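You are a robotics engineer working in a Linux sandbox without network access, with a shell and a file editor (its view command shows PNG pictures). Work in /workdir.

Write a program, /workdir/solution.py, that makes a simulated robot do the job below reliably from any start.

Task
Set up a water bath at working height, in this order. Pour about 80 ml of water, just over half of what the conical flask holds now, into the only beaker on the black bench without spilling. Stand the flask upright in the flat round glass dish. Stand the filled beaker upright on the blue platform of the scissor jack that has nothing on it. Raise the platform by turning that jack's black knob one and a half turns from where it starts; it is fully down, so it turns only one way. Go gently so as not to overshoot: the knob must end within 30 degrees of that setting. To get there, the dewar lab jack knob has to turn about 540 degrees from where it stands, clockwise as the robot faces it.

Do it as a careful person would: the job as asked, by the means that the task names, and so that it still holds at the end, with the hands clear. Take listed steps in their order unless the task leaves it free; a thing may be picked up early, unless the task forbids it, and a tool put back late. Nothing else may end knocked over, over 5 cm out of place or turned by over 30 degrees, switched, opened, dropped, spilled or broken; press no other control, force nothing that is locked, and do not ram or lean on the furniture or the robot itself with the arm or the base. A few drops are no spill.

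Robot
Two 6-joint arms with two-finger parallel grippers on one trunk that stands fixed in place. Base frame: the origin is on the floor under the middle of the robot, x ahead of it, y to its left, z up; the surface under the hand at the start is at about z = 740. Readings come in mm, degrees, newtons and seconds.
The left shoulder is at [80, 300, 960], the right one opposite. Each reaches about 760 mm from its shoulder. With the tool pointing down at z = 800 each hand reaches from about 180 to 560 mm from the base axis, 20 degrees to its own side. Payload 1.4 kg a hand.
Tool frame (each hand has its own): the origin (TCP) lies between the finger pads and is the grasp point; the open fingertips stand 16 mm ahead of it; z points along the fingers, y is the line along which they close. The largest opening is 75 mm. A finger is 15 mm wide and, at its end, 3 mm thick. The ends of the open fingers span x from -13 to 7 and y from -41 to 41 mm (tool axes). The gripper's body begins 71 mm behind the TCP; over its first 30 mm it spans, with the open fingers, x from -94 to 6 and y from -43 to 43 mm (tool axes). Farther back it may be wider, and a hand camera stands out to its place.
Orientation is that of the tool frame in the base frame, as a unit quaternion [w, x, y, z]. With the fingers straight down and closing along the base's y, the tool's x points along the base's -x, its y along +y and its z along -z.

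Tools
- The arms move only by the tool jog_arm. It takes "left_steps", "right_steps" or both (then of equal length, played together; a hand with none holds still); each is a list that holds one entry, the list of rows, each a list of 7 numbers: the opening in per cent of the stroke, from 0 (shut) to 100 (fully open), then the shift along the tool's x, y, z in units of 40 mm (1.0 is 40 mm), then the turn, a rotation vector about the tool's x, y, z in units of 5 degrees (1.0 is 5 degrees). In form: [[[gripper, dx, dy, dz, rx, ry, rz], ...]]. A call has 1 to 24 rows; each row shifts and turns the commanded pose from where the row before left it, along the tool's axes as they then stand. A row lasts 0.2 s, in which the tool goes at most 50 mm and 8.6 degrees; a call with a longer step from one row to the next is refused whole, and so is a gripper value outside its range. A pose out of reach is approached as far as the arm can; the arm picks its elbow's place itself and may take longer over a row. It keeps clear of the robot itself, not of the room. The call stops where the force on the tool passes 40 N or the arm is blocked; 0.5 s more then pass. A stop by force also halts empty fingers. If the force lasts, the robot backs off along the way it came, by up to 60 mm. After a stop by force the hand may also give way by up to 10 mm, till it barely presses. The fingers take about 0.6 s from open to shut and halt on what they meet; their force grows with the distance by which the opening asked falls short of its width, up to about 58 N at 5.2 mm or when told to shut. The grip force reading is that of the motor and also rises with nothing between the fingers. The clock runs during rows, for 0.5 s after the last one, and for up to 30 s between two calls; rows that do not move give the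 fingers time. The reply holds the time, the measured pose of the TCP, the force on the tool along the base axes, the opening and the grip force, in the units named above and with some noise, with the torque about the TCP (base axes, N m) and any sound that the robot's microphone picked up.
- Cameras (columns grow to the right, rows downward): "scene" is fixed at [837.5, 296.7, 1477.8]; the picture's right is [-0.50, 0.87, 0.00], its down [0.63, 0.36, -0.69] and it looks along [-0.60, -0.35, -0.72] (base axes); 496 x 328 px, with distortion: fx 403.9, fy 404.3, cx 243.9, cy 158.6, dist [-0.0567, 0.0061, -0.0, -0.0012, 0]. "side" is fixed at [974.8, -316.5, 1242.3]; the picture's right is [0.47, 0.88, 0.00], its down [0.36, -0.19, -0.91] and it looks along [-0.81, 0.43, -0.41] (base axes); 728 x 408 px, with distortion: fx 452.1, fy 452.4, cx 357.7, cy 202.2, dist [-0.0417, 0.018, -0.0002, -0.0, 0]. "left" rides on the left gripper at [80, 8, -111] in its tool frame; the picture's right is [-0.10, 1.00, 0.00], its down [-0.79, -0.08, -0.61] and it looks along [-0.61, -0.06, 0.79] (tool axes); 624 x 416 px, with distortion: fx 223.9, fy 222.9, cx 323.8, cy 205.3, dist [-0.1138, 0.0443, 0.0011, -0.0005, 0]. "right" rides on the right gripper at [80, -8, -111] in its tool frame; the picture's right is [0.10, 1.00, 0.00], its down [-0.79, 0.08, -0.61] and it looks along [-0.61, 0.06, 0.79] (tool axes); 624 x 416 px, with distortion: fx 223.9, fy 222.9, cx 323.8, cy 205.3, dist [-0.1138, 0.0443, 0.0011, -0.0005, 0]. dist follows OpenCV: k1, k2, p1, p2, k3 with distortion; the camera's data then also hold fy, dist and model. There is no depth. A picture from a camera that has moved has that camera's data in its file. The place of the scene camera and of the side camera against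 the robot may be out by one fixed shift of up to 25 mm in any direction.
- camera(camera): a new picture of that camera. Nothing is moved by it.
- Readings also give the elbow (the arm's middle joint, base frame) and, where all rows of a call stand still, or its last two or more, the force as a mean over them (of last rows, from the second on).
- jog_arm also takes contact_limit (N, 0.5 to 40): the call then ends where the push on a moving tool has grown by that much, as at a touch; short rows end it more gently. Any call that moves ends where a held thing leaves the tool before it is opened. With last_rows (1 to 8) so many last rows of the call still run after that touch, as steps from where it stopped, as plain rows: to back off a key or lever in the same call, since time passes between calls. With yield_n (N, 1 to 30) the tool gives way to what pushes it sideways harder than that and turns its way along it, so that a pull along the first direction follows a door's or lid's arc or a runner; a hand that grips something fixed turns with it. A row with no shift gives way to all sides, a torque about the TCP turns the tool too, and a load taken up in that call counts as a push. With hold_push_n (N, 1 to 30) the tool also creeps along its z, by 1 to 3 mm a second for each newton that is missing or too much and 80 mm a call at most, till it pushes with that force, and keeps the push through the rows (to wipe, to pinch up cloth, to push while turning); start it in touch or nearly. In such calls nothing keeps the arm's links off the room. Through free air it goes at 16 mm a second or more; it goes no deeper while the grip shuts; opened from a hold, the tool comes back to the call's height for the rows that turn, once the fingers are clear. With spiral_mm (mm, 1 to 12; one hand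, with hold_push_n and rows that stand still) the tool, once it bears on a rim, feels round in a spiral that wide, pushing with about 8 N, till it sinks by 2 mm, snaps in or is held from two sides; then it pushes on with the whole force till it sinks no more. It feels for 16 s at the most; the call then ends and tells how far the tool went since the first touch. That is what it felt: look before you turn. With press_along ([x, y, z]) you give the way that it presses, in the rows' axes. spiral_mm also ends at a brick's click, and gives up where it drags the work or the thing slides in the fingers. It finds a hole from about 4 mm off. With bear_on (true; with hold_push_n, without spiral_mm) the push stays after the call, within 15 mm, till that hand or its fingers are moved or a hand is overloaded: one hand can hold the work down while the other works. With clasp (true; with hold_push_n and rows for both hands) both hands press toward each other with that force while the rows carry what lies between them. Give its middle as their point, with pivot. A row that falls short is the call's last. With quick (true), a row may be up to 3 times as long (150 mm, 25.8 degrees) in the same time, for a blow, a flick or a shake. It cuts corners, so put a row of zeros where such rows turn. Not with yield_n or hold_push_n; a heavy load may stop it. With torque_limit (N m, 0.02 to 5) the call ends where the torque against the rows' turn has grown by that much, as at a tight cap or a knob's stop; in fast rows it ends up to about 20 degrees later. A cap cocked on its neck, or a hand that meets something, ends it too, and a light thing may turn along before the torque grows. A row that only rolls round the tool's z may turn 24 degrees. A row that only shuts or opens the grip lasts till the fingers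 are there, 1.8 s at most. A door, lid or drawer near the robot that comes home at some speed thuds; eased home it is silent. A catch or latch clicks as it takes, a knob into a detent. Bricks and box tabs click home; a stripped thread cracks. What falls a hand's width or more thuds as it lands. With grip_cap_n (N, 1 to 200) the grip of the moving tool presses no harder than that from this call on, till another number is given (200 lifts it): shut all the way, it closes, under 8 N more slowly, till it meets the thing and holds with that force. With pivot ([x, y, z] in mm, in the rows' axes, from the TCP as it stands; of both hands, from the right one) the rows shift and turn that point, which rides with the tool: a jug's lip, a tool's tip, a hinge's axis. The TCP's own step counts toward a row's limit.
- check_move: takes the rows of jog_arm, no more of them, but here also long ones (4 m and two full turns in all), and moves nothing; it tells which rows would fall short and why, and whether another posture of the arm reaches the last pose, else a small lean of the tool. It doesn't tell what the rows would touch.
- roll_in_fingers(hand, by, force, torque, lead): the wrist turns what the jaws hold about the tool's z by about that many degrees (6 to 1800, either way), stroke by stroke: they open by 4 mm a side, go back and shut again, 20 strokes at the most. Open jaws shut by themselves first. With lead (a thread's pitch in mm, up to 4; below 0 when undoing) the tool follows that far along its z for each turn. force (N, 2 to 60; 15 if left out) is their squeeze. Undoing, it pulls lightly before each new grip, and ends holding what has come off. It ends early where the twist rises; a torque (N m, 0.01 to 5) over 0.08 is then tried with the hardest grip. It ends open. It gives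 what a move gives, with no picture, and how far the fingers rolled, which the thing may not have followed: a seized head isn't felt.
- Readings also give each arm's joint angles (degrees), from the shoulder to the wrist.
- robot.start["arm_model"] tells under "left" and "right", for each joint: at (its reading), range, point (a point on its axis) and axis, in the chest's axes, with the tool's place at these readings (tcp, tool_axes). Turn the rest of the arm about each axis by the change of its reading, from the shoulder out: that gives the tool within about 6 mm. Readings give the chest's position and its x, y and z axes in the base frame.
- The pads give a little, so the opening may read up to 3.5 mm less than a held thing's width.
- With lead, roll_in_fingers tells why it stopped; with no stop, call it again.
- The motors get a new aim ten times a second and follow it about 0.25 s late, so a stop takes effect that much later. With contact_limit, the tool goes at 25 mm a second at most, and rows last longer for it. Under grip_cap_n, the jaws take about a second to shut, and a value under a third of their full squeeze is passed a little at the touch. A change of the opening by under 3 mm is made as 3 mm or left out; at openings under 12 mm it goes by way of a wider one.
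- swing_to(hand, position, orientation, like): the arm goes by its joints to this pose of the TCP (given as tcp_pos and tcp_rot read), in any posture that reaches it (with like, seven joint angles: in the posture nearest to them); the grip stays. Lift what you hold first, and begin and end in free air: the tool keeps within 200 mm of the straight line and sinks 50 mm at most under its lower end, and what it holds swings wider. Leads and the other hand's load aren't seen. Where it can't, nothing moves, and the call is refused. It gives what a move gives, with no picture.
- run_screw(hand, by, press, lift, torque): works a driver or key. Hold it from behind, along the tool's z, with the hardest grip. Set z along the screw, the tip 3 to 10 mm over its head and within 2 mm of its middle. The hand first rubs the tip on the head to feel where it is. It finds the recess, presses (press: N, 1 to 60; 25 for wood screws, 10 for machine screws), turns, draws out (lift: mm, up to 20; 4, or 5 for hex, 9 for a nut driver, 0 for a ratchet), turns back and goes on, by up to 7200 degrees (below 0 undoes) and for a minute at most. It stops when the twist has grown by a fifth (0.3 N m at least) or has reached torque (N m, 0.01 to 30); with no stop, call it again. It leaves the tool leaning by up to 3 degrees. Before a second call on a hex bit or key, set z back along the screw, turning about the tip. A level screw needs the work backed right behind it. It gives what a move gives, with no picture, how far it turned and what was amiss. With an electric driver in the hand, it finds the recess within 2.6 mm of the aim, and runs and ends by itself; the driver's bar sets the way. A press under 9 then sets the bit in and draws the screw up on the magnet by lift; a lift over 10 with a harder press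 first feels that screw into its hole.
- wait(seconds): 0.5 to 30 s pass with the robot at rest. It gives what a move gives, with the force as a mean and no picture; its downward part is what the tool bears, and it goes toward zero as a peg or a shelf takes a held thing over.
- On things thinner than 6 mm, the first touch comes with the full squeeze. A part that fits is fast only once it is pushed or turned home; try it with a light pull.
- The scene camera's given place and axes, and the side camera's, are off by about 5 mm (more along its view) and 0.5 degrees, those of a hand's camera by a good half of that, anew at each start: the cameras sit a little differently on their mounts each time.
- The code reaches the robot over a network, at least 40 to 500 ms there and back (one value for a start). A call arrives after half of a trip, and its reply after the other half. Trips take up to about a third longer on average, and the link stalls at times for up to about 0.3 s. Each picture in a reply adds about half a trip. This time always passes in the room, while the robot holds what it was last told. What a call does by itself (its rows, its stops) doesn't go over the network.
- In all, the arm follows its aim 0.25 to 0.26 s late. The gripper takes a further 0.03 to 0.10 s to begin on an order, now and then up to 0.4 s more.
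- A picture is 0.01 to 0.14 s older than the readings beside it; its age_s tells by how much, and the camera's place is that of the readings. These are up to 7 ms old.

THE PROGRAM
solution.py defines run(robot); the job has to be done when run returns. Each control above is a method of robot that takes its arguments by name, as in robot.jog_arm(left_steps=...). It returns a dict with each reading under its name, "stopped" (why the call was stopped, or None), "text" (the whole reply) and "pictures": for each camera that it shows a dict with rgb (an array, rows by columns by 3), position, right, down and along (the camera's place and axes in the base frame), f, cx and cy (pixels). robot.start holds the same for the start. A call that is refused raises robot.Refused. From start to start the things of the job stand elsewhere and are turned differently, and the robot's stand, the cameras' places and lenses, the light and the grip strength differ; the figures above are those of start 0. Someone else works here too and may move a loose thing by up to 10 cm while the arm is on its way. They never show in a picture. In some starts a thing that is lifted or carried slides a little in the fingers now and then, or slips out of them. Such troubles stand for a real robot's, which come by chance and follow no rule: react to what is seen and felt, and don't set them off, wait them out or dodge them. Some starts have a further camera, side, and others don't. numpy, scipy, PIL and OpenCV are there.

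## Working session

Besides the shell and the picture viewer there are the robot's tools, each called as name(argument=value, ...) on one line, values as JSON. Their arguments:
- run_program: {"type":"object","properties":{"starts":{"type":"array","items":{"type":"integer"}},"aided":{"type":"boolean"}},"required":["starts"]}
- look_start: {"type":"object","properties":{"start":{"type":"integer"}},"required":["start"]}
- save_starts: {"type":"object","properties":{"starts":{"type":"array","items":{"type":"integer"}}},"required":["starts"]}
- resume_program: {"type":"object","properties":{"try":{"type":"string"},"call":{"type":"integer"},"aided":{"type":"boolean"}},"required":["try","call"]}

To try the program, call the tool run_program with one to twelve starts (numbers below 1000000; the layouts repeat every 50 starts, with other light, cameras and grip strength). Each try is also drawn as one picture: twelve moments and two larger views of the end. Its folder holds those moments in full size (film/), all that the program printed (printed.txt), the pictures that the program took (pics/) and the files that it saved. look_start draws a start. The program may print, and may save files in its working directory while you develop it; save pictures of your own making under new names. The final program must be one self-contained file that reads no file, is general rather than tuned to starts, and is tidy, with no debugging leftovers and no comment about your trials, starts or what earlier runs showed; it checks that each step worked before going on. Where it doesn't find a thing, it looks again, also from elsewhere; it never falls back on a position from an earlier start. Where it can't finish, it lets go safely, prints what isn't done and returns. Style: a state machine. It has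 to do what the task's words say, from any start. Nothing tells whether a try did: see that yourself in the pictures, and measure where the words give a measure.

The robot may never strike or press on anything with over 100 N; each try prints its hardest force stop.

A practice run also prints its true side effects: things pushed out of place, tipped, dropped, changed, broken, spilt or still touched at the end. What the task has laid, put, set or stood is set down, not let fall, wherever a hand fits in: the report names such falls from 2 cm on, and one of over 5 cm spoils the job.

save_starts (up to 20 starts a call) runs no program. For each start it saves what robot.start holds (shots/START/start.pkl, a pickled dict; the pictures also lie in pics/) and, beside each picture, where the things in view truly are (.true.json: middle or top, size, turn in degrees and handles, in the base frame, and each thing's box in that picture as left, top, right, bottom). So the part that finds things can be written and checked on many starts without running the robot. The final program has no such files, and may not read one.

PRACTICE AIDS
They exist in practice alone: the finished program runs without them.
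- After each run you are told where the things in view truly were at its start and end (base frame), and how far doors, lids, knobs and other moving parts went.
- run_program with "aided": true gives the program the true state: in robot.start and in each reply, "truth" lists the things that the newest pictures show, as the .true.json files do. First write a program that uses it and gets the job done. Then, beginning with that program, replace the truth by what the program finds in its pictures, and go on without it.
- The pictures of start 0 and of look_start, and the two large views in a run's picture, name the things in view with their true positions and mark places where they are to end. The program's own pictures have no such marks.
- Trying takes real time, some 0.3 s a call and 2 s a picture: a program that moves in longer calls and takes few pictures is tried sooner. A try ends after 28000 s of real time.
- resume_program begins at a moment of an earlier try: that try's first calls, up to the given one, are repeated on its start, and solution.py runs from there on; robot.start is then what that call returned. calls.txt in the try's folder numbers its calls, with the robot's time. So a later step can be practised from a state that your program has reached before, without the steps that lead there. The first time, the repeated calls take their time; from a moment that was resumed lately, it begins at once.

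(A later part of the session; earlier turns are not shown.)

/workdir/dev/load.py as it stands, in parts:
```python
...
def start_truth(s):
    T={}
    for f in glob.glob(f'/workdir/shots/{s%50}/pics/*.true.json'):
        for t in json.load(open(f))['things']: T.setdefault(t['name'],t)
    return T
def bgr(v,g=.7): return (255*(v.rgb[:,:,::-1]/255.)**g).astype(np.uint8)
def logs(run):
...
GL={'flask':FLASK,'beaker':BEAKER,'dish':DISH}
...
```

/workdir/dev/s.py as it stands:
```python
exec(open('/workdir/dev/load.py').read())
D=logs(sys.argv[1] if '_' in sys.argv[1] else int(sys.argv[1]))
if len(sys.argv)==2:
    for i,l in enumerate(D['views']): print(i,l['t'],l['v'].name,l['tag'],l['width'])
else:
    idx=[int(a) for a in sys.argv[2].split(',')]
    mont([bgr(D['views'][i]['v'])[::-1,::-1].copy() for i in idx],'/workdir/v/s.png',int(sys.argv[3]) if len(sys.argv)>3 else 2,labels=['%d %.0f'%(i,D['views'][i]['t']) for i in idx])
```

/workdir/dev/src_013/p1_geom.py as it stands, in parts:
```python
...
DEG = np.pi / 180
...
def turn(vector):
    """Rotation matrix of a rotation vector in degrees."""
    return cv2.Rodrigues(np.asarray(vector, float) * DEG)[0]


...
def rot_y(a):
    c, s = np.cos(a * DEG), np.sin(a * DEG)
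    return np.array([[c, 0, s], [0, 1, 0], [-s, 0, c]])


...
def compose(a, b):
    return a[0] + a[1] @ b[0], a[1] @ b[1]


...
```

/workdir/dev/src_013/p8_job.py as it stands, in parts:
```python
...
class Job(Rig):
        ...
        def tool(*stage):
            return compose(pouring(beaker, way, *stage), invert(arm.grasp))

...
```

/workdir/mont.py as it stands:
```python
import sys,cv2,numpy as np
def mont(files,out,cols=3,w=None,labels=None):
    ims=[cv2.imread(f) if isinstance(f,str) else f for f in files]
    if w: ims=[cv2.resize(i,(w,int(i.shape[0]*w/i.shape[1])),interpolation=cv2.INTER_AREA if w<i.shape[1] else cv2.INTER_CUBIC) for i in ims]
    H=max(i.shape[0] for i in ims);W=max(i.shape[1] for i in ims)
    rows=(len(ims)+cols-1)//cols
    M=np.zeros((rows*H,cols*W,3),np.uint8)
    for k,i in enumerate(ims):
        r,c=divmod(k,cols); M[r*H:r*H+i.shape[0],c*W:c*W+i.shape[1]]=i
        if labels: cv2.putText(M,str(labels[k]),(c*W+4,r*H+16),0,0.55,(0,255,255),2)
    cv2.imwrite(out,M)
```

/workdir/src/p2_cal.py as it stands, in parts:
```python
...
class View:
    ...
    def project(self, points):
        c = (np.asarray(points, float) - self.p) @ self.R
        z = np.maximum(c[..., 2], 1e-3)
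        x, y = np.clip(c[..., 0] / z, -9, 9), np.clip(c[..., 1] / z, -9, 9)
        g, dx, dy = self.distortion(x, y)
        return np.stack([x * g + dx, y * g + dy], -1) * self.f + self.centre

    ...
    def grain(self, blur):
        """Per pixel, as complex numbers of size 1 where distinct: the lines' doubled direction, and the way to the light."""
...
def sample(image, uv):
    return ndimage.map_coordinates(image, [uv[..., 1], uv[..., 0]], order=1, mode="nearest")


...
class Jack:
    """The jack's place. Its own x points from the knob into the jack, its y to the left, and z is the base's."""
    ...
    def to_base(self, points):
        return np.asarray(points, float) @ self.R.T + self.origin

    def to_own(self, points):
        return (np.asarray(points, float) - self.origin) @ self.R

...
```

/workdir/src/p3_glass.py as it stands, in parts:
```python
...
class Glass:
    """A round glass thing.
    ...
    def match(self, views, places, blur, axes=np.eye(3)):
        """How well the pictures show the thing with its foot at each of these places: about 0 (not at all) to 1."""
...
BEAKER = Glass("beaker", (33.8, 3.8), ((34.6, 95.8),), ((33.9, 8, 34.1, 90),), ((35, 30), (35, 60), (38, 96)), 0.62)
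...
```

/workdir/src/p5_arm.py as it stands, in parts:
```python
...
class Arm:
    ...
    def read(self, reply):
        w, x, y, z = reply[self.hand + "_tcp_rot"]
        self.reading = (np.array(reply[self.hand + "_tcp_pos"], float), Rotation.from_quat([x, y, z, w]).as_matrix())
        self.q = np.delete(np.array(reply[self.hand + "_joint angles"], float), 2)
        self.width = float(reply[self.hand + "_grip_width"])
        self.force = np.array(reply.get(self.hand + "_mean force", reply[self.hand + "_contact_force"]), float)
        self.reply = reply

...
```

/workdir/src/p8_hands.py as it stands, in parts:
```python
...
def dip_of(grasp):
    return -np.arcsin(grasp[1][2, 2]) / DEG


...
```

View /workdir/v/s.png

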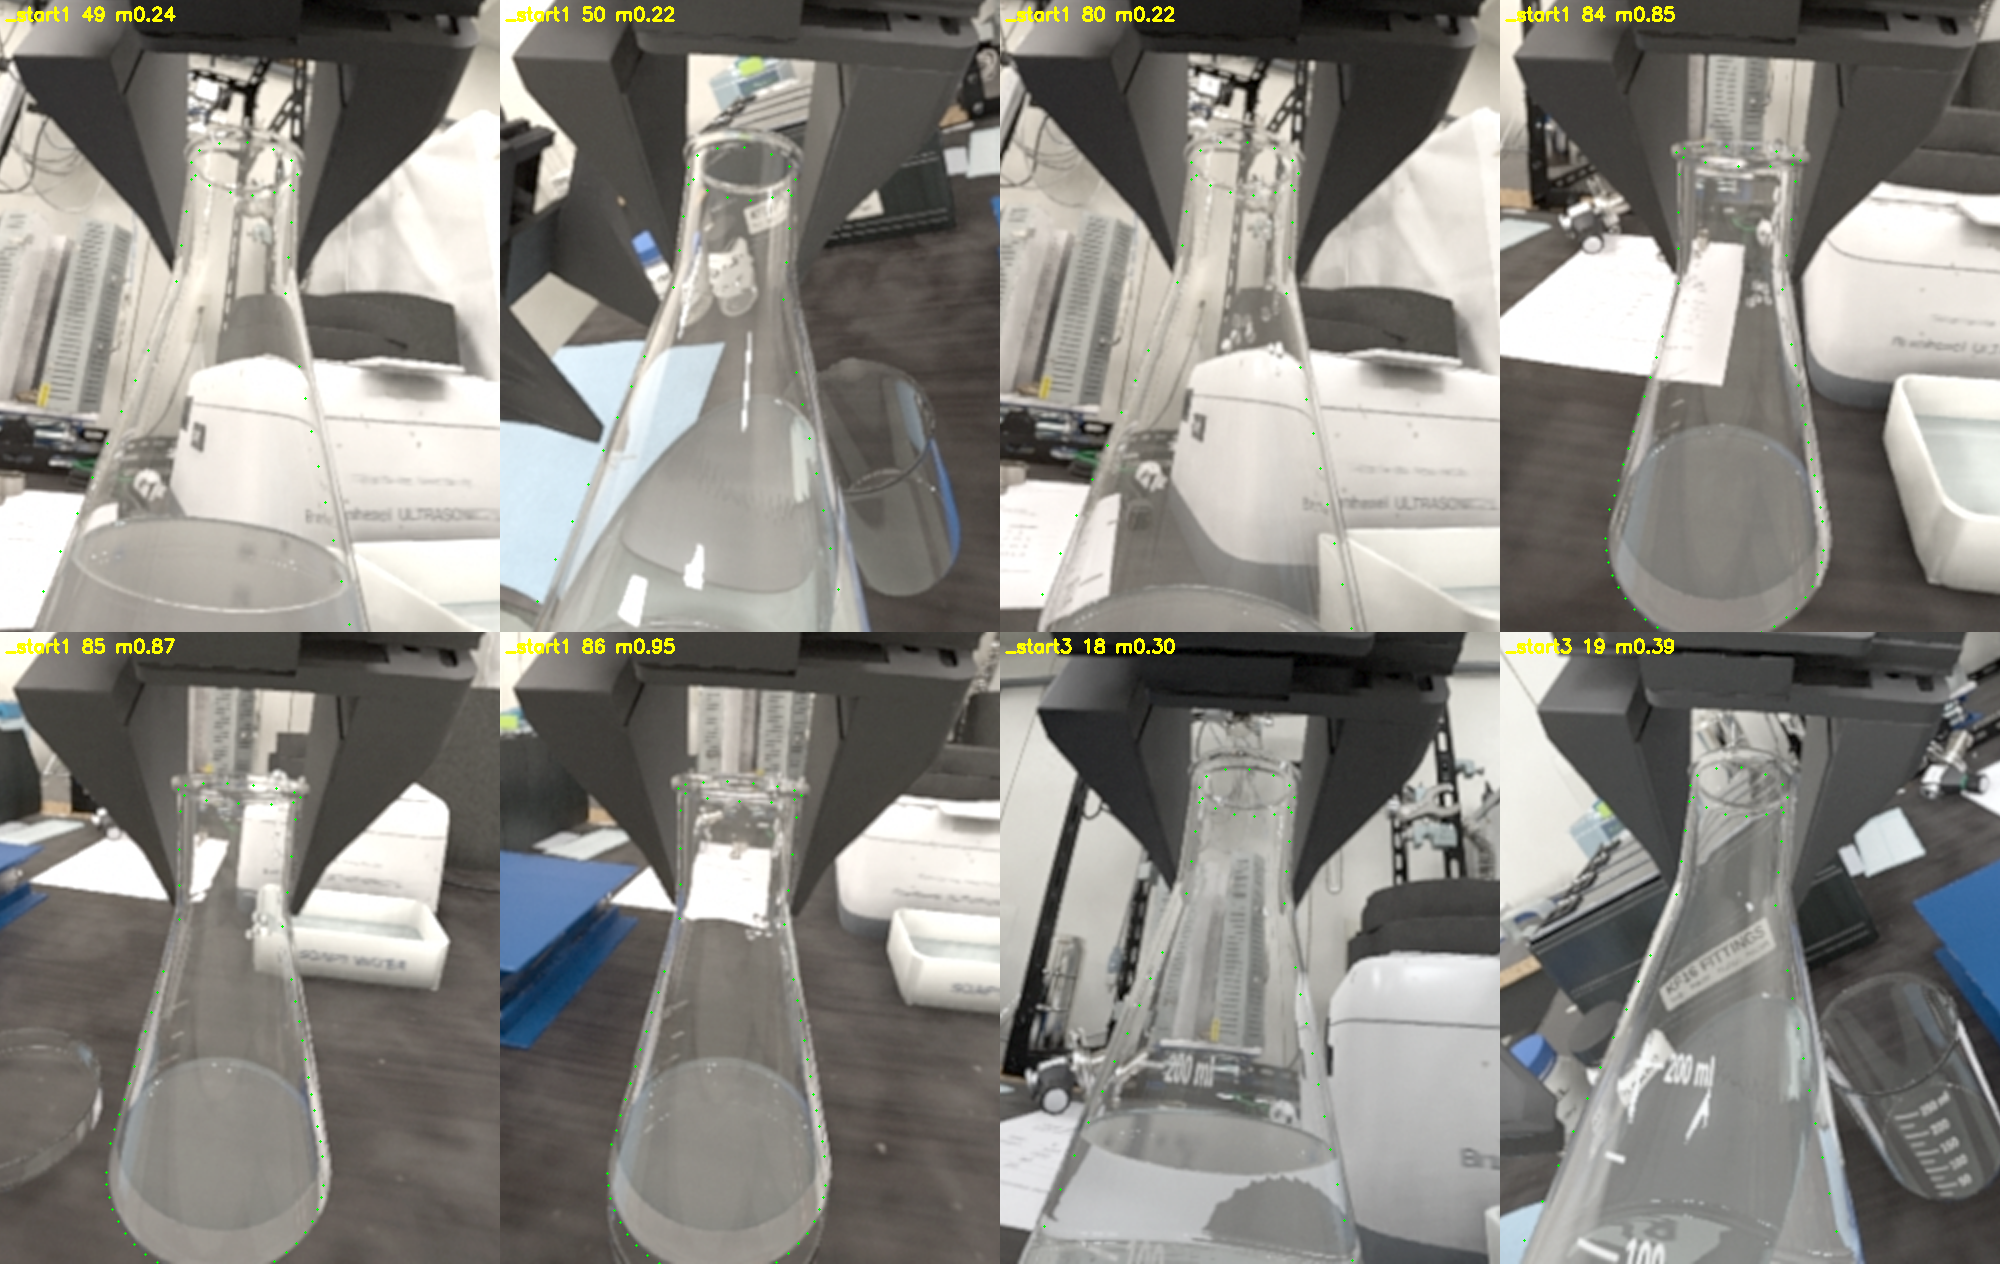

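```bash
cd /workdir; cat > dev/h2.py <<'E'
exec(open('/workdir/dev/load.py').read())
from scipy.optimize import minimize
def fit2(thing,view,tool,grasp):
    def posed(pivot,slide,aside=0.,roll=0.):
        R=rot_y(pivot)@turn(roll*grasp[1][:,0])
        return R@(grasp[0]+np.multiply.outer(slide,grasp[1][:,2]))if 0 else (grasp[0]+np.multiply.outer(slide,grasp[1][:,2]))@R.T+[0,aside,0],R@grasp[1]
    def score(blur,*x):
        p,R=posed(*x);return thing.match([view],tool[0]+np.atleast_2d(p)@tool[1].T,blur,tool[1]@R)
    slides=np.arange(-32,7,1.);pivots=np.arange(-20,21,1.)
    S=np.array([score(1.6,a,slides) for a in pivots])
    out=[]
    for k in range(3):
        i,j=np.unravel_index(S.argmax(),S.shape);S[max(0,i-3):i+4,max(0,j-3):j+4]=-1
        x0=np.array([pivots[i],slides[j],0,0])
        r=minimize(lambda x:-score(.8,*x)[0]+.01*(x[2]**2+x[3]**2),x0,method='Nelder-Mead',options=dict(initial_simplex=x0+np.vstack([np.zeros(4),np.eye(4)]),xatol=.1,fatol=.002))
        out.append((-r.fun,r.x))
    out.sort(key=lambda o:-o[0]);return out,posed(*out[0][1])
for run in sys.argv[1:]:
    D=logs(run);T=start_truth(D['start']);J=T['dewar lab jack top'];tj=Jack(J['top'][0],J['top'][1],J['yaw']+90)
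    for i,l in enumerate(D['views']):
        if l.get('thing') and l['tag'].endswith('check_grip'):
            g=GL[l['thing']];v=l['v'];t=time.time();o,gr=fit2(g,v,l['pose'],l['grasp']);t=time.time()-t
            tr=[t for t in l['truth'] or [] if t['name']==dict(flask='conical flask',beaker='lab beaker')[g.name]]
            s=''
            if tr:
                c=D['jack'].to_base(tj.to_own(np.array(tr[0]['centre'])));h=dict(flask=72.4,beaker=47.4)[g.name]
                for G in (l['grasp'],gr):
                    p,R=compose(l['pose'],G);s+=' %s'%(((p+h*R[:,2]-c)@R).round(1))
                s+=' tilt %s/%.0f'%(tr[0]['tilt'],np.arccos(R[2,2])/DEG)
            print(run,i,g.name,'dip %.0f w %.1f'%(dip_of(l['grasp']),l['width']),'m %.2f'%o[0][0],o[0][1].round(1),'2nd %.2f'%o[1][0],o[1][1][:2].round(),s)
            v.layers={}
    del D
E
OMP_NUM_THREADS=1 python3 dev/h2.py 018_start1 018_start3 017_start6 017_start9 016_start2 015_start2 015_start6 2>&1 | cut -c1-200
```

```text
018_start1 49 flask dip 14 w 35.2 m 0.36 [-0.4  1.9 -0.2 -1. ] 2nd 0.35 [-2.  1.]  [ 1.1 -0.5  0.3] [ 1.5 -1.5  2.2] tilt 1/1
018_start1 50 flask dip 14 w 35.2 m 0.41 [-13.6   0.2   0.1   0.4] 2nd 0.40 [-11.   2.]  [ 0.7  2.9 -2. ] [11.3  3.2 -3.7] tilt 53/44
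018_start1 80 flask dip 14 w 35.2 m 0.41 [-20.4   8.5  -0.4  -0.7] 2nd 0.34 [-14.   6.]  [-1.8 -0.3 -0.4] [14.6 -1.3  5.1] tilt 1/20
018_start1 84 flask dip 54 w 34.6 m 1.09 [ 0.3  1.8 -0.6 -0.7] 2nd 1.07 [-0. -2.]  [-0.7  0.8  1. ] [-1.  -0.3  2.8] tilt 1/1
018_start1 85 flask dip 54 w 34.6 m 1.10 [ 0.4  3.3 -0.6 -0.5] 2nd 1.03 [-1. -3.]  [-0.4 -1.8  2.4] [-0.8 -2.9  5.7] tilt 0/1
018_start1 86 flask dip 54 w 34.6 m 1.14 [ 0.1  2.8 -0.6 -0.1] 2nd 1.13 [0. 3.]  [-0.7 -0.7  0.7] [-0.7 -1.4  3.5] tilt 0/0
018_start1 92 beaker dip 35 w 71.0 m 1.19 [0.7 1.4 0.4 0.6] 2nd 1.17 [-1.  1.]  [-5.  -3.1 -0.3] [-5.  -2.7  1.1] tilt 1/1
018_start1 93 beaker dip 35 w 71.0 m 1.00 [ 1.8  2.2 -0.8  0.5] 2nd 1.00 [2. 2.]  [-3.8 -0.3 -2.1] [-3.8 -1.   0. ] tilt 1/2
018_start1 108 beaker dip 35 w 71.5 m 0.91 [ 1.9  1.8 -1.   0. ] 2nd 0.91 [-1.  0.]  [-4.4  2.3 -0.3] [-4.4  1.3  1.4] tilt 1/2
018_start3 13 beaker dip 35 w 68.1 m 0.98 [2.6 0.1 0.6 0.9] 2nd 0.97 [3. 0.]  [-4.1  0.3  0.6] [-4.2  1.   0.5] tilt 0/3
018_start3 14 beaker dip 35 w 68.1 m 0.95 [ 3.  -0.2  0.7  1.2] 2nd 0.84 [-2. -2.]  [-3.4 -1.1 -0.4] [-3.6 -0.4 -0.8] tilt 0/3
018_start3 18 flask dip 15 w 34.6 m 0.52 [ 3.2  7.7 -0.6  0. ] 2nd 0.44 [1. 6.]  [ 5.8 -0.2  1.8] [ 3.4 -0.7  9.7] tilt 1/4
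018_start3 19 flask dip 15 w 34.6 m 0.55 [-4.2  3.1 -0.6 -0.1] 2nd 0.52 [-8.  2.]  [ 6.9  3.  -1.4] [9.8 2.2 1.2] tilt 54/52
018_start3 50 flask dip 15 w 34.6 m 0.49 [-3.4  7.2  0.1  0.5] 2nd 0.45 [-19.   6.]  [ 0.5 -2.3 -0.4] [ 2.9 -1.9  6.8] tilt 1/3
018_start3 54 flask dip 55 w 34.8 m 1.32 [-0.2  0.1 -0.5 -0.3] 2nd 1.32 [-0.  0.]  [-0.6 -1.4  1.6] [-0.4 -2.1  1.7] tilt 1/1
018_start3 55 flask dip 55 w 34.8 m 1.34 [ 0.4  2.5 -0.7 -0.4] 2nd 1.30 [-1. -3.]  [-1.9 -0.8  2.1] [-2.2 -1.8  4.5] tilt 1/1
018_start3 56 flask dip 55 w 34.8 m 1.32 [ 0.6  2.1 -1.2 -0.4] 2nd 1.27 [-1. -2.]  [-0.9  1.2  1.5] [-1.3 -0.3  3.6] tilt 0/1
018_start3 62 beaker dip 35 w 69.5 m 1.16 [-0.  -1.8  0.8 -0.4] 2nd 1.14 [-1. -2.]  [-3.4  0.4  0.5] [-3.4  1.2 -1.3] tilt 1/1
018_start3 63 beaker dip 35 w 69.5 m 0.95 [-1.3 -2.9  1.5 -0.5] 2nd 0.95 [ 1. -2.]  [-1.4 -0.9  0.9] [-1.4  0.5 -2. ] tilt 0/1
018_start3 79 beaker dip 35 w 69.4 m 0.98 [-0.2  0.3  0.4  0.2] 2nd 0.97 [1. 0.]  [ 1.2 -0.9  0.4] [ 1.2 -0.4  0.7] tilt 0/0
017_start6 13 flask dip 55 w 37.0 m 0.95 [  2.3 -18.   -0.1   0.1] 2nd 0.91 [  1. -27.]  [ 3.1 -1.  25.9] [ 0.3 -0.9  8.1] tilt 1/2
017_start6 14 flask dip 55 w 37.0 m 1.00 [  2.5 -16.5  -0.2   0.1] 2nd 0.96 [  2. -23.]  [ 2.7 -0.2 25.8] [-0.4 -0.3  9.5] tilt 1/3
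017_start6 58 flask dip 55 w 36.1 m 0.63 [10.8 -6.3 -0.3 -0.3] 2nd 0.61 [14. -6.]  [46.8 -1.2  6.5] [36.5 -1.8  8.2] tilt 38/11
017_start9 13 flask dip 55 w 34.7 m 1.33 [ 0.9 -1.   0.3  0.8] 2nd 1.31 [ 0. -4.]  [ 0.  -2.1  1.3] [-0.7 -1.2  0.2] tilt 1/2
017_start9 14 flask dip 55 w 34.7 m 1.39 [0.7 2.2 0.2 0.2] 2nd 1.38 [-0. -1.]  [-0.  -2.   1.8] [-0.6 -1.6  4. ] tilt 1/1
016_start2 13 flask dip 54 w 34.3 m 1.27 [ 0.8  1.5 -0.4  0.3] 2nd 1.24 [ 0. -1.]  [-0.4 -1.7  1.8] [-1.1 -1.8  3.3] tilt 1/1
016_start2 14 flask dip 54 w 34.3 m 1.27 [ 0.3  3.  -0.4  0.1] 2nd 1.24 [1. 5.]  [-1.3 -2.2  1.7] [-1.6 -2.5  4.7] tilt 1/1
015_start2 13 flask dip 55 w 34.5 m 1.34 [1.7 2.1 0.1 0.4] 2nd 1.33 [2. 2.]  [-1.  -2.6  1.8] [-2.4 -2.2  4. ] tilt 1/2
015_start2 14 flask dip 55 w 34.5 m 1.33 [ 1.3  4.5 -0.3 -0.1] 2nd 1.33 [1. 4.]  [-1.5 -2.   1.7] [-2.5 -2.4  6.3] tilt 1/2
015_start2 15 flask dip 55 w 34.5 m 1.32 [-0.3  1.1 -0.4 -0.5] 2nd 1.31 [0. 3.]  [-0.2  0.4 -0.3] [-0.  -0.4  0.8] tilt 1/1
015_start2 20 flask dip 55 w 34.5 m 1.32 [ 2.3  2.9 -0.7  0.2] 2nd 1.32 [3. 5.]  [ 3.5 -0.6  0.2] [ 1.7 -1.2  3.2] tilt 1/2
015_start2 21 flask dip 55 w 34.5 m 1.32 [ 3.5  5.5 -0.1  0.1] 2nd 1.28 [2. 2.]  [ 2.3 -2.2 -0.2] [-0.3 -2.2  5.4] tilt 1/4
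015_start2 22 flask dip 55 w 34.5 m 1.31 [ 2.1  3.1 -1.   0.2] 2nd 1.31 [1. 1.]  [ 3.1  0.3 -1.3] [ 1.6 -0.5  1.8] tilt 1/2
015_start2 27 flask dip 55 w 34.3 m 1.32 [ 2.3  3.1 -1.1  0.6] 2nd 1.29 [ 1. -1.]  [ 2.3 -0.3 -0.5] [ 0.6 -0.9  2.7] tilt 1/2
015_start2 28 flask dip 55 w 34.3 m 1.31 [2.2 3.2 0.4 0.4] 2nd 1.29 [2. 1.]  [ 1.1 -2.8  0.6] [-0.6 -2.2  3.9] tilt 1/3
015_start2 29 flask dip 55 w 34.3 m 1.31 [ 2.4  3.9  0.5 -0.3] 2nd 1.29 [ 1. -1.]  [ 2.3  0.2 -0.5] [0.5 0.5 3.4] tilt 1/3
015_start2 34 flask dip 54 w 34.5 m 1.33 [ 2.4  5.9 -0.8  0.5] 2nd 1.29 [1. 2.]  [ 2.5 -0.3 -3.2] [ 0.8 -0.7  2.8] tilt 1/2
015_start2 35 flask dip 54 w 34.5 m 1.32 [2.8 7.6 0.4 0. ] 2nd 1.23 [1. 3.]  [ 1.8 -2.8 -2. ] [-0.3 -2.3  5.7] tilt 1/3
015_start2 36 flask dip 54 w 34.5 m 1.33 [ 2.2  5.8 -1.1  0.4] 2nd 1.29 [1. 1.]  [ 2.2  0.2 -3. ] [ 0.6 -0.6  2.9] tilt 1/2
015_start6 13 flask dip 55 w 35.1 m 1.34 [ 0.8  2.3  0.8 -0.3] 2nd 1.33 [0. 1.]  [-1.  -1.7  1.2] [-1.6 -1.1  3.5] tilt 1/1
015_start6 14 flask dip 55 w 35.1 m 1.36 [ 1.   3.6  0.2 -0.2] 2nd 1.33 [-0. -1.]  [-1.7 -0.8  1.1] [-2.6 -0.8  4.6] tilt 0/2
015_start6 15 flask dip 55 w 35.1 m 1.37 [ 0.5  2.3  0.  -0.5] 2nd 1.37 [1. 3.]  [-1.   0.6  0.2] [-1.4  0.2  2.4] tilt 1/2
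015_start6 20 flask dip 55 w 33.2 m 1.30 [ 2.3  5.3 -1.  -0.2] 2nd 1.27 [-0. -4.]  [ 8.6  1.1 -1. ] [ 7.  -0.1  4.6] tilt 8/2
015_start6 21 flask dip 55 w 33.2 m 1.33 [ 3.2  6.8  0.1 -0.8] 2nd 1.29 [-0. -3.]  [ 8.  -1.   0.1] [ 5.7 -1.5  7.2] tilt 7/4
015_start6 22 flask dip 55 w 33.2 m 1.24 [ 2.7  3.7  0.4 -1.7] 2nd 1.23 [ 1. -0.]  [ 8.2  1.6 -0.8] [6.3 0.8 3.2] tilt 7/4
```

```bash
cd /workdir; cat > dev/h3.py <<'E'
exec(open('/workdir/dev/load.py').read())
def prof(v,tool,grasp,blur):
    a=np.linspace(0,360,60,endpoint=False)*DEG
    v=copy.copy(v);v.layers={}
    lines,_=v.grain(blur);out=[]
    slides=np.arange(-34,10,1.)
    for s in slides:
        best=-1
        for dx in (-4,0,4):
          for dy in (-1,0,1):
            p,R=compose(tool,grasp)
            P=np.concatenate([np.c_[r*np.cos(a)+dx,r*np.sin(a)+dy,z+s+0*a] for r,z in ((17.3,145.5),)]);Tn=np.c_[-np.sin(a),np.cos(a),0*a]
            uv=v.project(P@R.T+p);al=v.project((P+Tn)@R.T+p)-uv;al=al[:,0]+1j*al[:,1];w=abs(al)
            best=max(best,((sample(lines,uv)/(al/w)**2).real*w).sum()/w.sum())
        out.append(best)
    return slides,np.array(out)
ims=[]
for run in sys.argv[1:]:
    D=logs(run)
    for i,l in enumerate(D['views']):
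        if l.get('thing')=='flask' and l['tag'].endswith('check_grip'):
            s,o=prof(l['v'],l['pose'],l['grasp'],.8)
            print(run[-8:],i,'dip %.0f'%dip_of(l['grasp']),'best %d %.2f'%(s[o.argmax()],o.max()),''.join('%d'%np.clip(x*10,0,9) for x in o))
            if '017_start6'==run: ims.append(cv2.resize(bgr(l['v'])[::-1,::-1][120:,180:440],None,fx=2,fy=2))
if ims: mont(ims,'/workdir/v/s.png',4)
E
OMP_NUM_THREADS=1 python3 dev/h3.py 018_start1 018_start3 017_start6 017_start9 016_start2 2>&1 | cut -c1-200; python3 dev/s.py 018_start3 | grep fill | head -3
```

```text
8_start1 49 dip 14 best 4 0.41 00000000000000000000000000000013333333432100
8_start1 50 dip 14 best 7 0.70 00000000000000000011111211000011345566666766
8_start1 80 dip 14 best 3 0.26 00000000000000000000000000000012121222222100
8_start1 84 dip 54 best -4 0.41 00000000000000000000000111000343333430000000
8_start1 85 dip 54 best 2 0.37 00000000000000000000000000000011211233200000
8_start1 86 dip 54 best 2 0.51 11010000000000000000121110111122222454000000
8_start3 18 dip 15 best 0 0.60 00000000000000001111000000000122356555554443
8_start3 19 dip 15 best 6 0.67 00000000000000000000000000000001345556666654
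8_start3 50 dip 15 best 3 0.44 00000000000000000001111000000122334444343333
8_start3 54 dip 55 best -4 0.32 00000000100000000000000000000232222220000000
8_start3 55 dip 55 best 2 0.47 00000000000000000000011000001222212444100000
8_start3 56 dip 55 best 2 0.54 00000000000000000000000000001232213453000000
7_start6 13 dip 55 best -23 0.62 00034555666653343333334444334555321100000000
7_start6 14 dip 55 best -23 0.77 23555666777765245444344332111221000000000000
7_start6 58 dip 55 best -6 0.50 00000000134444443331234433344432210000000000
7_start9 13 dip 55 best 0 0.53 33221000001111110000000111212454555420000000
7_start9 14 dip 55 best 1 0.80 22222100000123222100024444334455546777545544
6_start2 13 dip 54 best 0 0.44 11111000000112211000000111112234344420000000
6_start2 14 dip 54 best 2 0.50 00000000000000000000000000000012333454321000
21 163.0 left pour/fill 75.0
22 163.0 left pour/fill 75.0
23 168.3 left pour/fill 75.0
```

View /workdir/v/s.png

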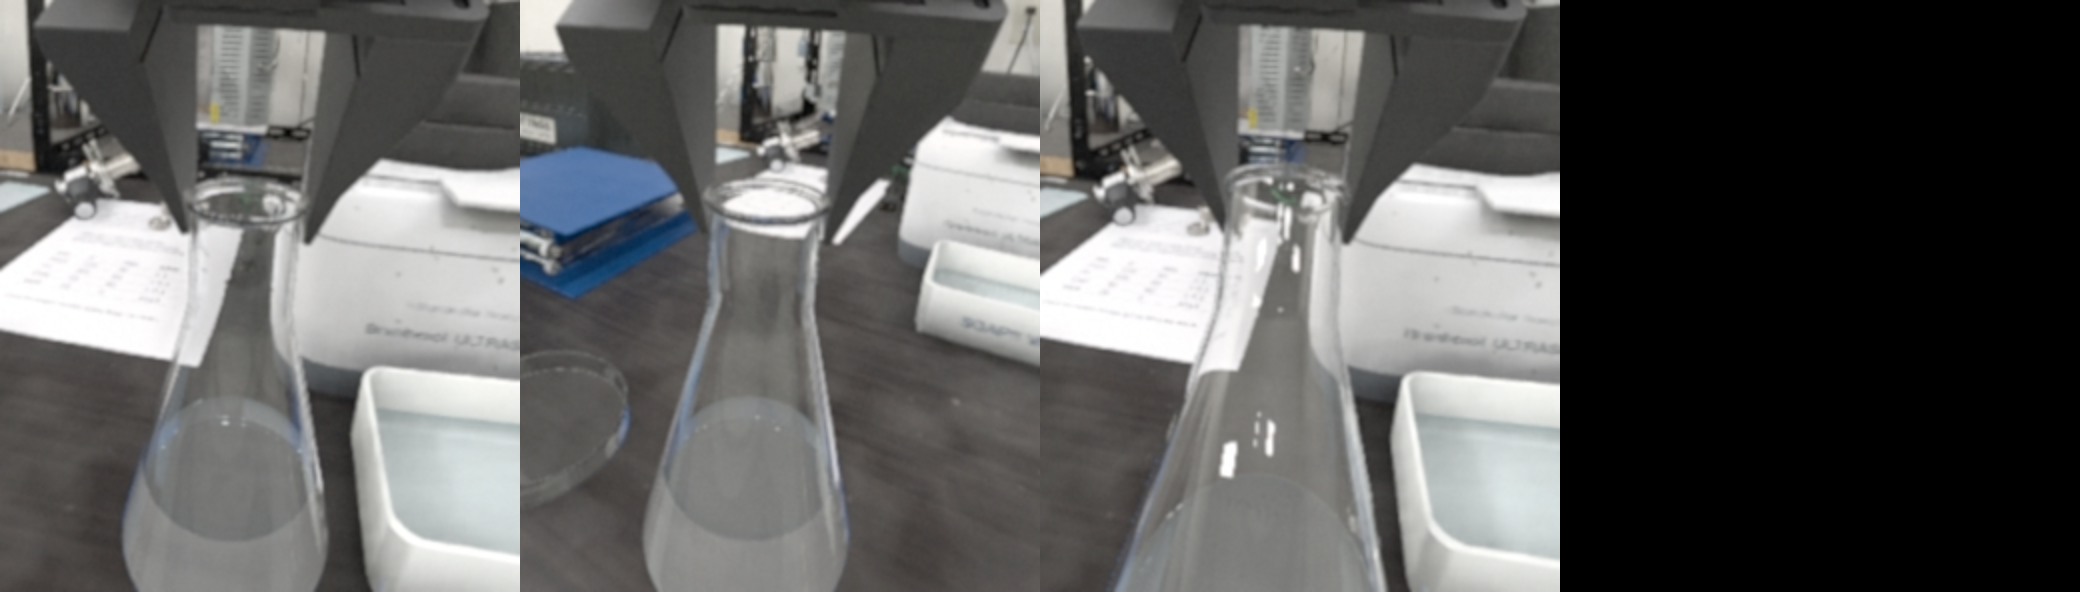

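```bash
cd /workdir; cat > dev/h4.py <<'E'
exec(open('/workdir/dev/load.py').read())
HELD={'flask':Glass("flask", (41.3, 4.3), ((17.3, 144.5),(17.3, 145.5),(17.3, 146.5)), ((41.2, 6, 20.5, 86), (15.7, 106, 16.2, 139)),((42, 30), (35, 60), (28, 100), (19, 146)), 0.8),'beaker':BEAKER}
def fit(thing,view,tool,grasp,pivots,slides,asides,blur):
    best=(-9,)
    sh=np.array([s*grasp[1][:,2]+(0,a,0) for s in slides for a in asides])
    for pv in pivots:
        P=(grasp[0]+sh)@rot_y(pv).T;R=rot_y(pv)@grasp[1]
        sc=thing.match([view],tool[0]+P@tool[1].T,blur,tool[1]@R);k=sc.argmax()
        if sc[k]>best[0]: best=(sc[k],pv,slides[k//len(asides)],asides[k%len(asides)],(P[k],R))
    return best
for run in sys.argv[1:]:
    D=logs(run);T=start_truth(D['start']);J=T['dewar lab jack top'];tj=Jack(J['top'][0],J['top'][1],J['yaw']+90)
    for i,l in enumerate(D['views']):
        if l.get('thing') and l['tag'].endswith('check_grip'):
            g=HELD[l['thing']];v=l['v'];G=l['grasp'];pv=range(-12,13,2)
            o=''
            for fake in (0,20):
                H=(G[0]+fake*G[1][:,2],G[1])
                a=fit(g,v,l['pose'],H,pv,np.arange(-6,8,1.5),(-1,0,1),1.2);b=fit(g,v,l['pose'],H,pv,np.arange(-32,-11,1.5),(-1,0,1),1.2)
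                o+=' | kept %.2f (%d,%d) slid %.2f (%d,%d) d %+.2f'%(*a[:3],*b[:3],b[0]-a[0])
            c=fit(GL[g.name],v,l['pose'],G,np.arange(-16,16.1,.5),[0],np.arange(-3,3.1,.5),.8)
            tr=[t for t in l['truth'] or [] if t['name']==dict(flask='conical flask',beaker='lab beaker')[g.name]];s=''
            if tr:
                cc=D['jack'].to_base(tj.to_own(np.array(tr[0]['centre'])));h=dict(flask=72.4,beaker=47.4)[g.name]
                p,R=compose(l['pose'],c[4]);s=' %s tilt %s/%.0f'%(((p+h*R[:,2]-cc)@R).round(1),tr[0]['tilt'],np.arccos(R[2,2])/DEG)
            print(run[1:3]+run[-2:],i,g.name[0],'%.0f'%dip_of(G),o,'| fine %.2f %.1f %.1f'%(c[0],c[1],c[3]),s)
            v.layers={}
    del D
E
OMP_NUM_THREADS=1 python3 dev/h4.py 018_start1 018_start3 017_start6 017_start9 016_start2 015_start6 2>&1 | cut -c1-220
```

```text
18t1 49 f 14  | kept 0.26 (10,7) slid 0.04 (-8,-12) d -0.22 | kept 0.27 (-12,-1) slid 0.26 (10,-12) d -0.01 | fine 0.34 -3.0 -3.0  [ 3.6 -3.5  0.1] tilt 1/3
18t1 50 f 14  | kept 0.47 (-4,3) slid 0.22 (4,-12) d -0.26 | kept 0.44 (-12,-1) slid 0.47 (-4,-17) d +0.04 | fine 0.40 -13.5 0.5  [11.2  3.4 -3.9] tilt 53/43
18t1 80 f 14  | kept 0.19 (8,7) slid 0.04 (4,-14) d -0.15 | kept 0.22 (-12,0) slid 0.19 (8,-12) d -0.03 | fine 0.33 -9.5 -3.0  [ 6.  -3.3 -1.1] tilt 1/9
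18t1 84 f 54  | kept 0.86 (0,-3) slid 0.65 (-4,-17) d -0.21 | kept 0.36 (4,-6) slid 0.86 (0,-23) d +0.51 | fine 1.04 -0.5 -2.0  [-0.3 -1.2  1. ] tilt 1/0
18t1 85 f 54  | kept 0.78 (0,3) slid 0.61 (-4,-15) d -0.17 | kept 0.50 (4,-4) slid 0.78 (0,-17) d +0.27 | fine 1.00 -1.0 -1.5  [ 0.4 -3.3  2.3] tilt 0/1
18t1 86 f 54  | kept 0.82 (0,1) slid 0.61 (-2,-12) d -0.22 | kept 0.42 (4,-4) slid 0.82 (0,-18) d +0.41 | fine 1.07 -1.0 -1.0  [ 0.1 -1.7  0.6] tilt 0/1
18t1 92 b 35  | kept 1.13 (0,1) slid 0.17 (0,-15) d -0.95 | kept 0.61 (0,4) slid 1.13 (0,-18) d +0.52 | fine 1.06 -2.5 0.0  [-4.8 -3.1 -0. ] tilt 1/2
18t1 93 b 35  | kept 0.82 (2,1) slid 0.08 (-10,-20) d -0.74 | kept 0.47 (0,6) slid 0.82 (2,-18) d +0.35 | fine 0.82 -1.5 -1.0  [-3.7 -1.3 -2. ] tilt 1/2
18t1 108 b 35  | kept 0.90 (2,1) slid 0.04 (-6,-24) d -0.86 | kept 0.50 (0,4) slid 0.90 (2,-18) d +0.40 | fine 0.87 -0.5 -1.5  [-4.4  0.8 -0.2] tilt 1/0
18t3 13 b 35  | kept 0.92 (4,0) slid 0.18 (8,-32) d -0.74 | kept 0.27 (-8,-4) slid 0.92 (4,-20) d +0.66 | fine 0.97 3.0 1.0  [-4.3  1.3  0.4] tilt 0/3
18t3 14 b 35  | kept 0.90 (2,0) slid 0.16 (-10,-21) d -0.74 | kept 0.33 (2,4) slid 0.90 (2,-20) d +0.57 | fine 0.93 2.5 1.5  [-3.5  0.4 -0.5] tilt 0/3
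18t3 18 f 15  | kept 0.45 (2,3) slid 0.15 (8,-15) d -0.30 | kept 0.45 (-10,-1) slid 0.45 (2,-17) d -0.00 | fine 0.39 -5.0 2.0  [9.5 1.8 1.2] tilt 1/5
18t3 19 f 15  | kept 0.52 (-4,1) slid 0.27 (4,-14) d -0.25 | kept 0.55 (-8,0) slid 0.52 (-4,-18) d -0.03 | fine 0.46 -10.5 2.5  [14.   5.5 -3.1] tilt 54/47
18t3 50 f 15  | kept 0.40 (-4,1) slid 0.18 (12,-15) d -0.22 | kept 0.48 (-10,-1) slid 0.40 (-4,-18) d -0.08 | fine 0.45 -5.5 2.0  [ 4.4 -0.3 -0.5] tilt 1/5
18t3 54 f 55  | kept 1.06 (0,0) slid 0.78 (-4,-12) d -0.28 | kept 0.64 (6,-6) slid 1.06 (0,-20) d +0.42 | fine 1.32 -0.5 -1.0  [-0.2 -2.4  1.6] tilt 1/0
18t3 55 f 55  | kept 1.08 (0,1) slid 0.84 (-4,-12) d -0.24 | kept 0.56 (12,3) slid 1.08 (0,-18) d +0.52 | fine 1.25 -0.5 -1.5  [-1.5 -2.3  2.1] tilt 1/0
18t3 56 f 55  | kept 1.04 (0,1) slid 0.79 (-4,-12) d -0.25 | kept 0.52 (6,-6) slid 1.04 (0,-18) d +0.52 | fine 1.31 0.0 -2.0  [-0.9 -0.8  1.5] tilt 0/1
18t3 62 b 35  | kept 1.07 (0,-1) slid 0.14 (-10,-21) d -0.93 | kept 0.69 (0,1) slid 1.07 (0,-21) d +0.37 | fine 1.02 2.5 1.0  [-3.6  1.4  0.4] tilt 1/3
18t3 63 b 35  | kept 0.91 (2,-1) slid 0.03 (-10,-24) d -0.88 | kept 0.35 (-4,-6) slid 0.91 (2,-21) d +0.56 | fine 0.63 -5.0 1.5  [-1.1  0.6  0.9] tilt 0/5
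18t3 79 b 35  | kept 0.92 (0,0) slid 0.04 (-8,-26) d -0.87 | kept 0.43 (0,3) slid 0.92 (0,-20) d +0.49 | fine 0.97 0.5 0.5  [ 1.1 -0.4  0.4] tilt 0/1
17t6 13 f 55  | kept 0.58 (4,-6) slid 0.77 (2,-21) d +0.19 | kept 0.31 (-2,4) slid 0.63 (2,-32) d +0.32 | fine 0.39 4.5 3.0  [-2.4  2.  26. ] tilt 1/5
17t6 14 f 55  | kept 0.47 (4,-6) slid 0.87 (0,-27) d +0.40 | kept 0.21 (0,6) slid 0.67 (2,-32) d +0.46 | fine 0.41 2.5 -3.0  [-0.4 -3.2 25.9] tilt 1/3
17t6 58 f 55  | kept 0.60 (12,-6) slid 0.51 (10,-15) d -0.09 | kept 0.23 (-2,6) slid 0.60 (10,-27) d +0.37 | fine 0.44 15.0 1.0  [32.1 -0.2 17. ] tilt 38/15
17t9 13 f 55  | kept 1.10 (0,-3) slid 0.83 (-2,-12) d -0.28 | kept 0.42 (-2,4) slid 1.10 (0,-23) d +0.69 | fine 1.34 1.0 1.5  [-0.8 -0.6  1.3] tilt 1/2
17t9 14 f 55  | kept 1.17 (0,0) slid 0.82 (-4,-17) d -0.36 | kept 0.71 (6,-3) slid 1.17 (0,-20) d +0.46 | fine 1.35 0.0 0.5  [-0.  -1.5  1.8] tilt 1/0
16t2 13 f 54  | kept 0.96 (0,0) slid 0.74 (-2,-12) d -0.22 | kept 0.45 (0,3) slid 0.96 (0,-20) d +0.51 | fine 1.22 0.0 0.0  [-0.4 -1.7  1.8] tilt 1/0
16t2 14 f 54  | kept 0.99 (0,3) slid 0.68 (-4,-12) d -0.31 | kept 0.56 (4,-6) slid 0.99 (0,-17) d +0.42 | fine 1.14 0.0 -0.5  [-1.3 -2.7  1.7] tilt 1/0
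15t6 13 f 55  | kept 1.11 (0,0) slid 0.76 (-4,-12) d -0.36 | kept 0.60 (6,-6) slid 1.11 (0,-20) d +0.52 | fine 1.32 0.0 0.5  [-1.  -1.2  1.2] tilt 1/1
15t6 14 f 55  | kept 1.12 (0,1) slid 0.86 (-4,-14) d -0.26 | kept 0.59 (4,-6) slid 1.12 (0,-18) d +0.53 | fine 1.34 0.0 0.0  [-1.7 -0.8  1.1] tilt 0/1
15t6 15 f 55  | kept 1.17 (0,0) slid 0.87 (-4,-14) d -0.30 | kept 0.71 (6,-4) slid 1.17 (0,-20) d +0.47 | fine 1.35 0.0 -0.5  [-1.   0.1  0.2] tilt 1/1
15t6 20 f 55  | kept 1.11 (2,4) slid 0.91 (-2,-12) d -0.20 | kept 0.69 (6,-6) slid 1.11 (2,-15) d +0.41 | fine 1.19 0.5 -1.5  [ 8.2 -0.4 -0.9] tilt 8/0
15t6 21 f 55  | kept 1.01 (0,-3) slid 0.95 (-2,-12) d -0.06 | kept 0.59 (6,-6) slid 1.01 (-2,-30) d +0.42 | fine 1.21 1.0 -1.0  [ 7.3 -2.   0.2] tilt 7/1
15t6 22 f 55  | kept 0.97 (2,3) slid 0.90 (-2,-12) d -0.07 | kept 0.61 (8,-6) slid 0.97 (2,-17) d +0.36 | fine 1.21 1.5 -1.5  [ 7.2  0.1 -0.6] tilt 7/2
```

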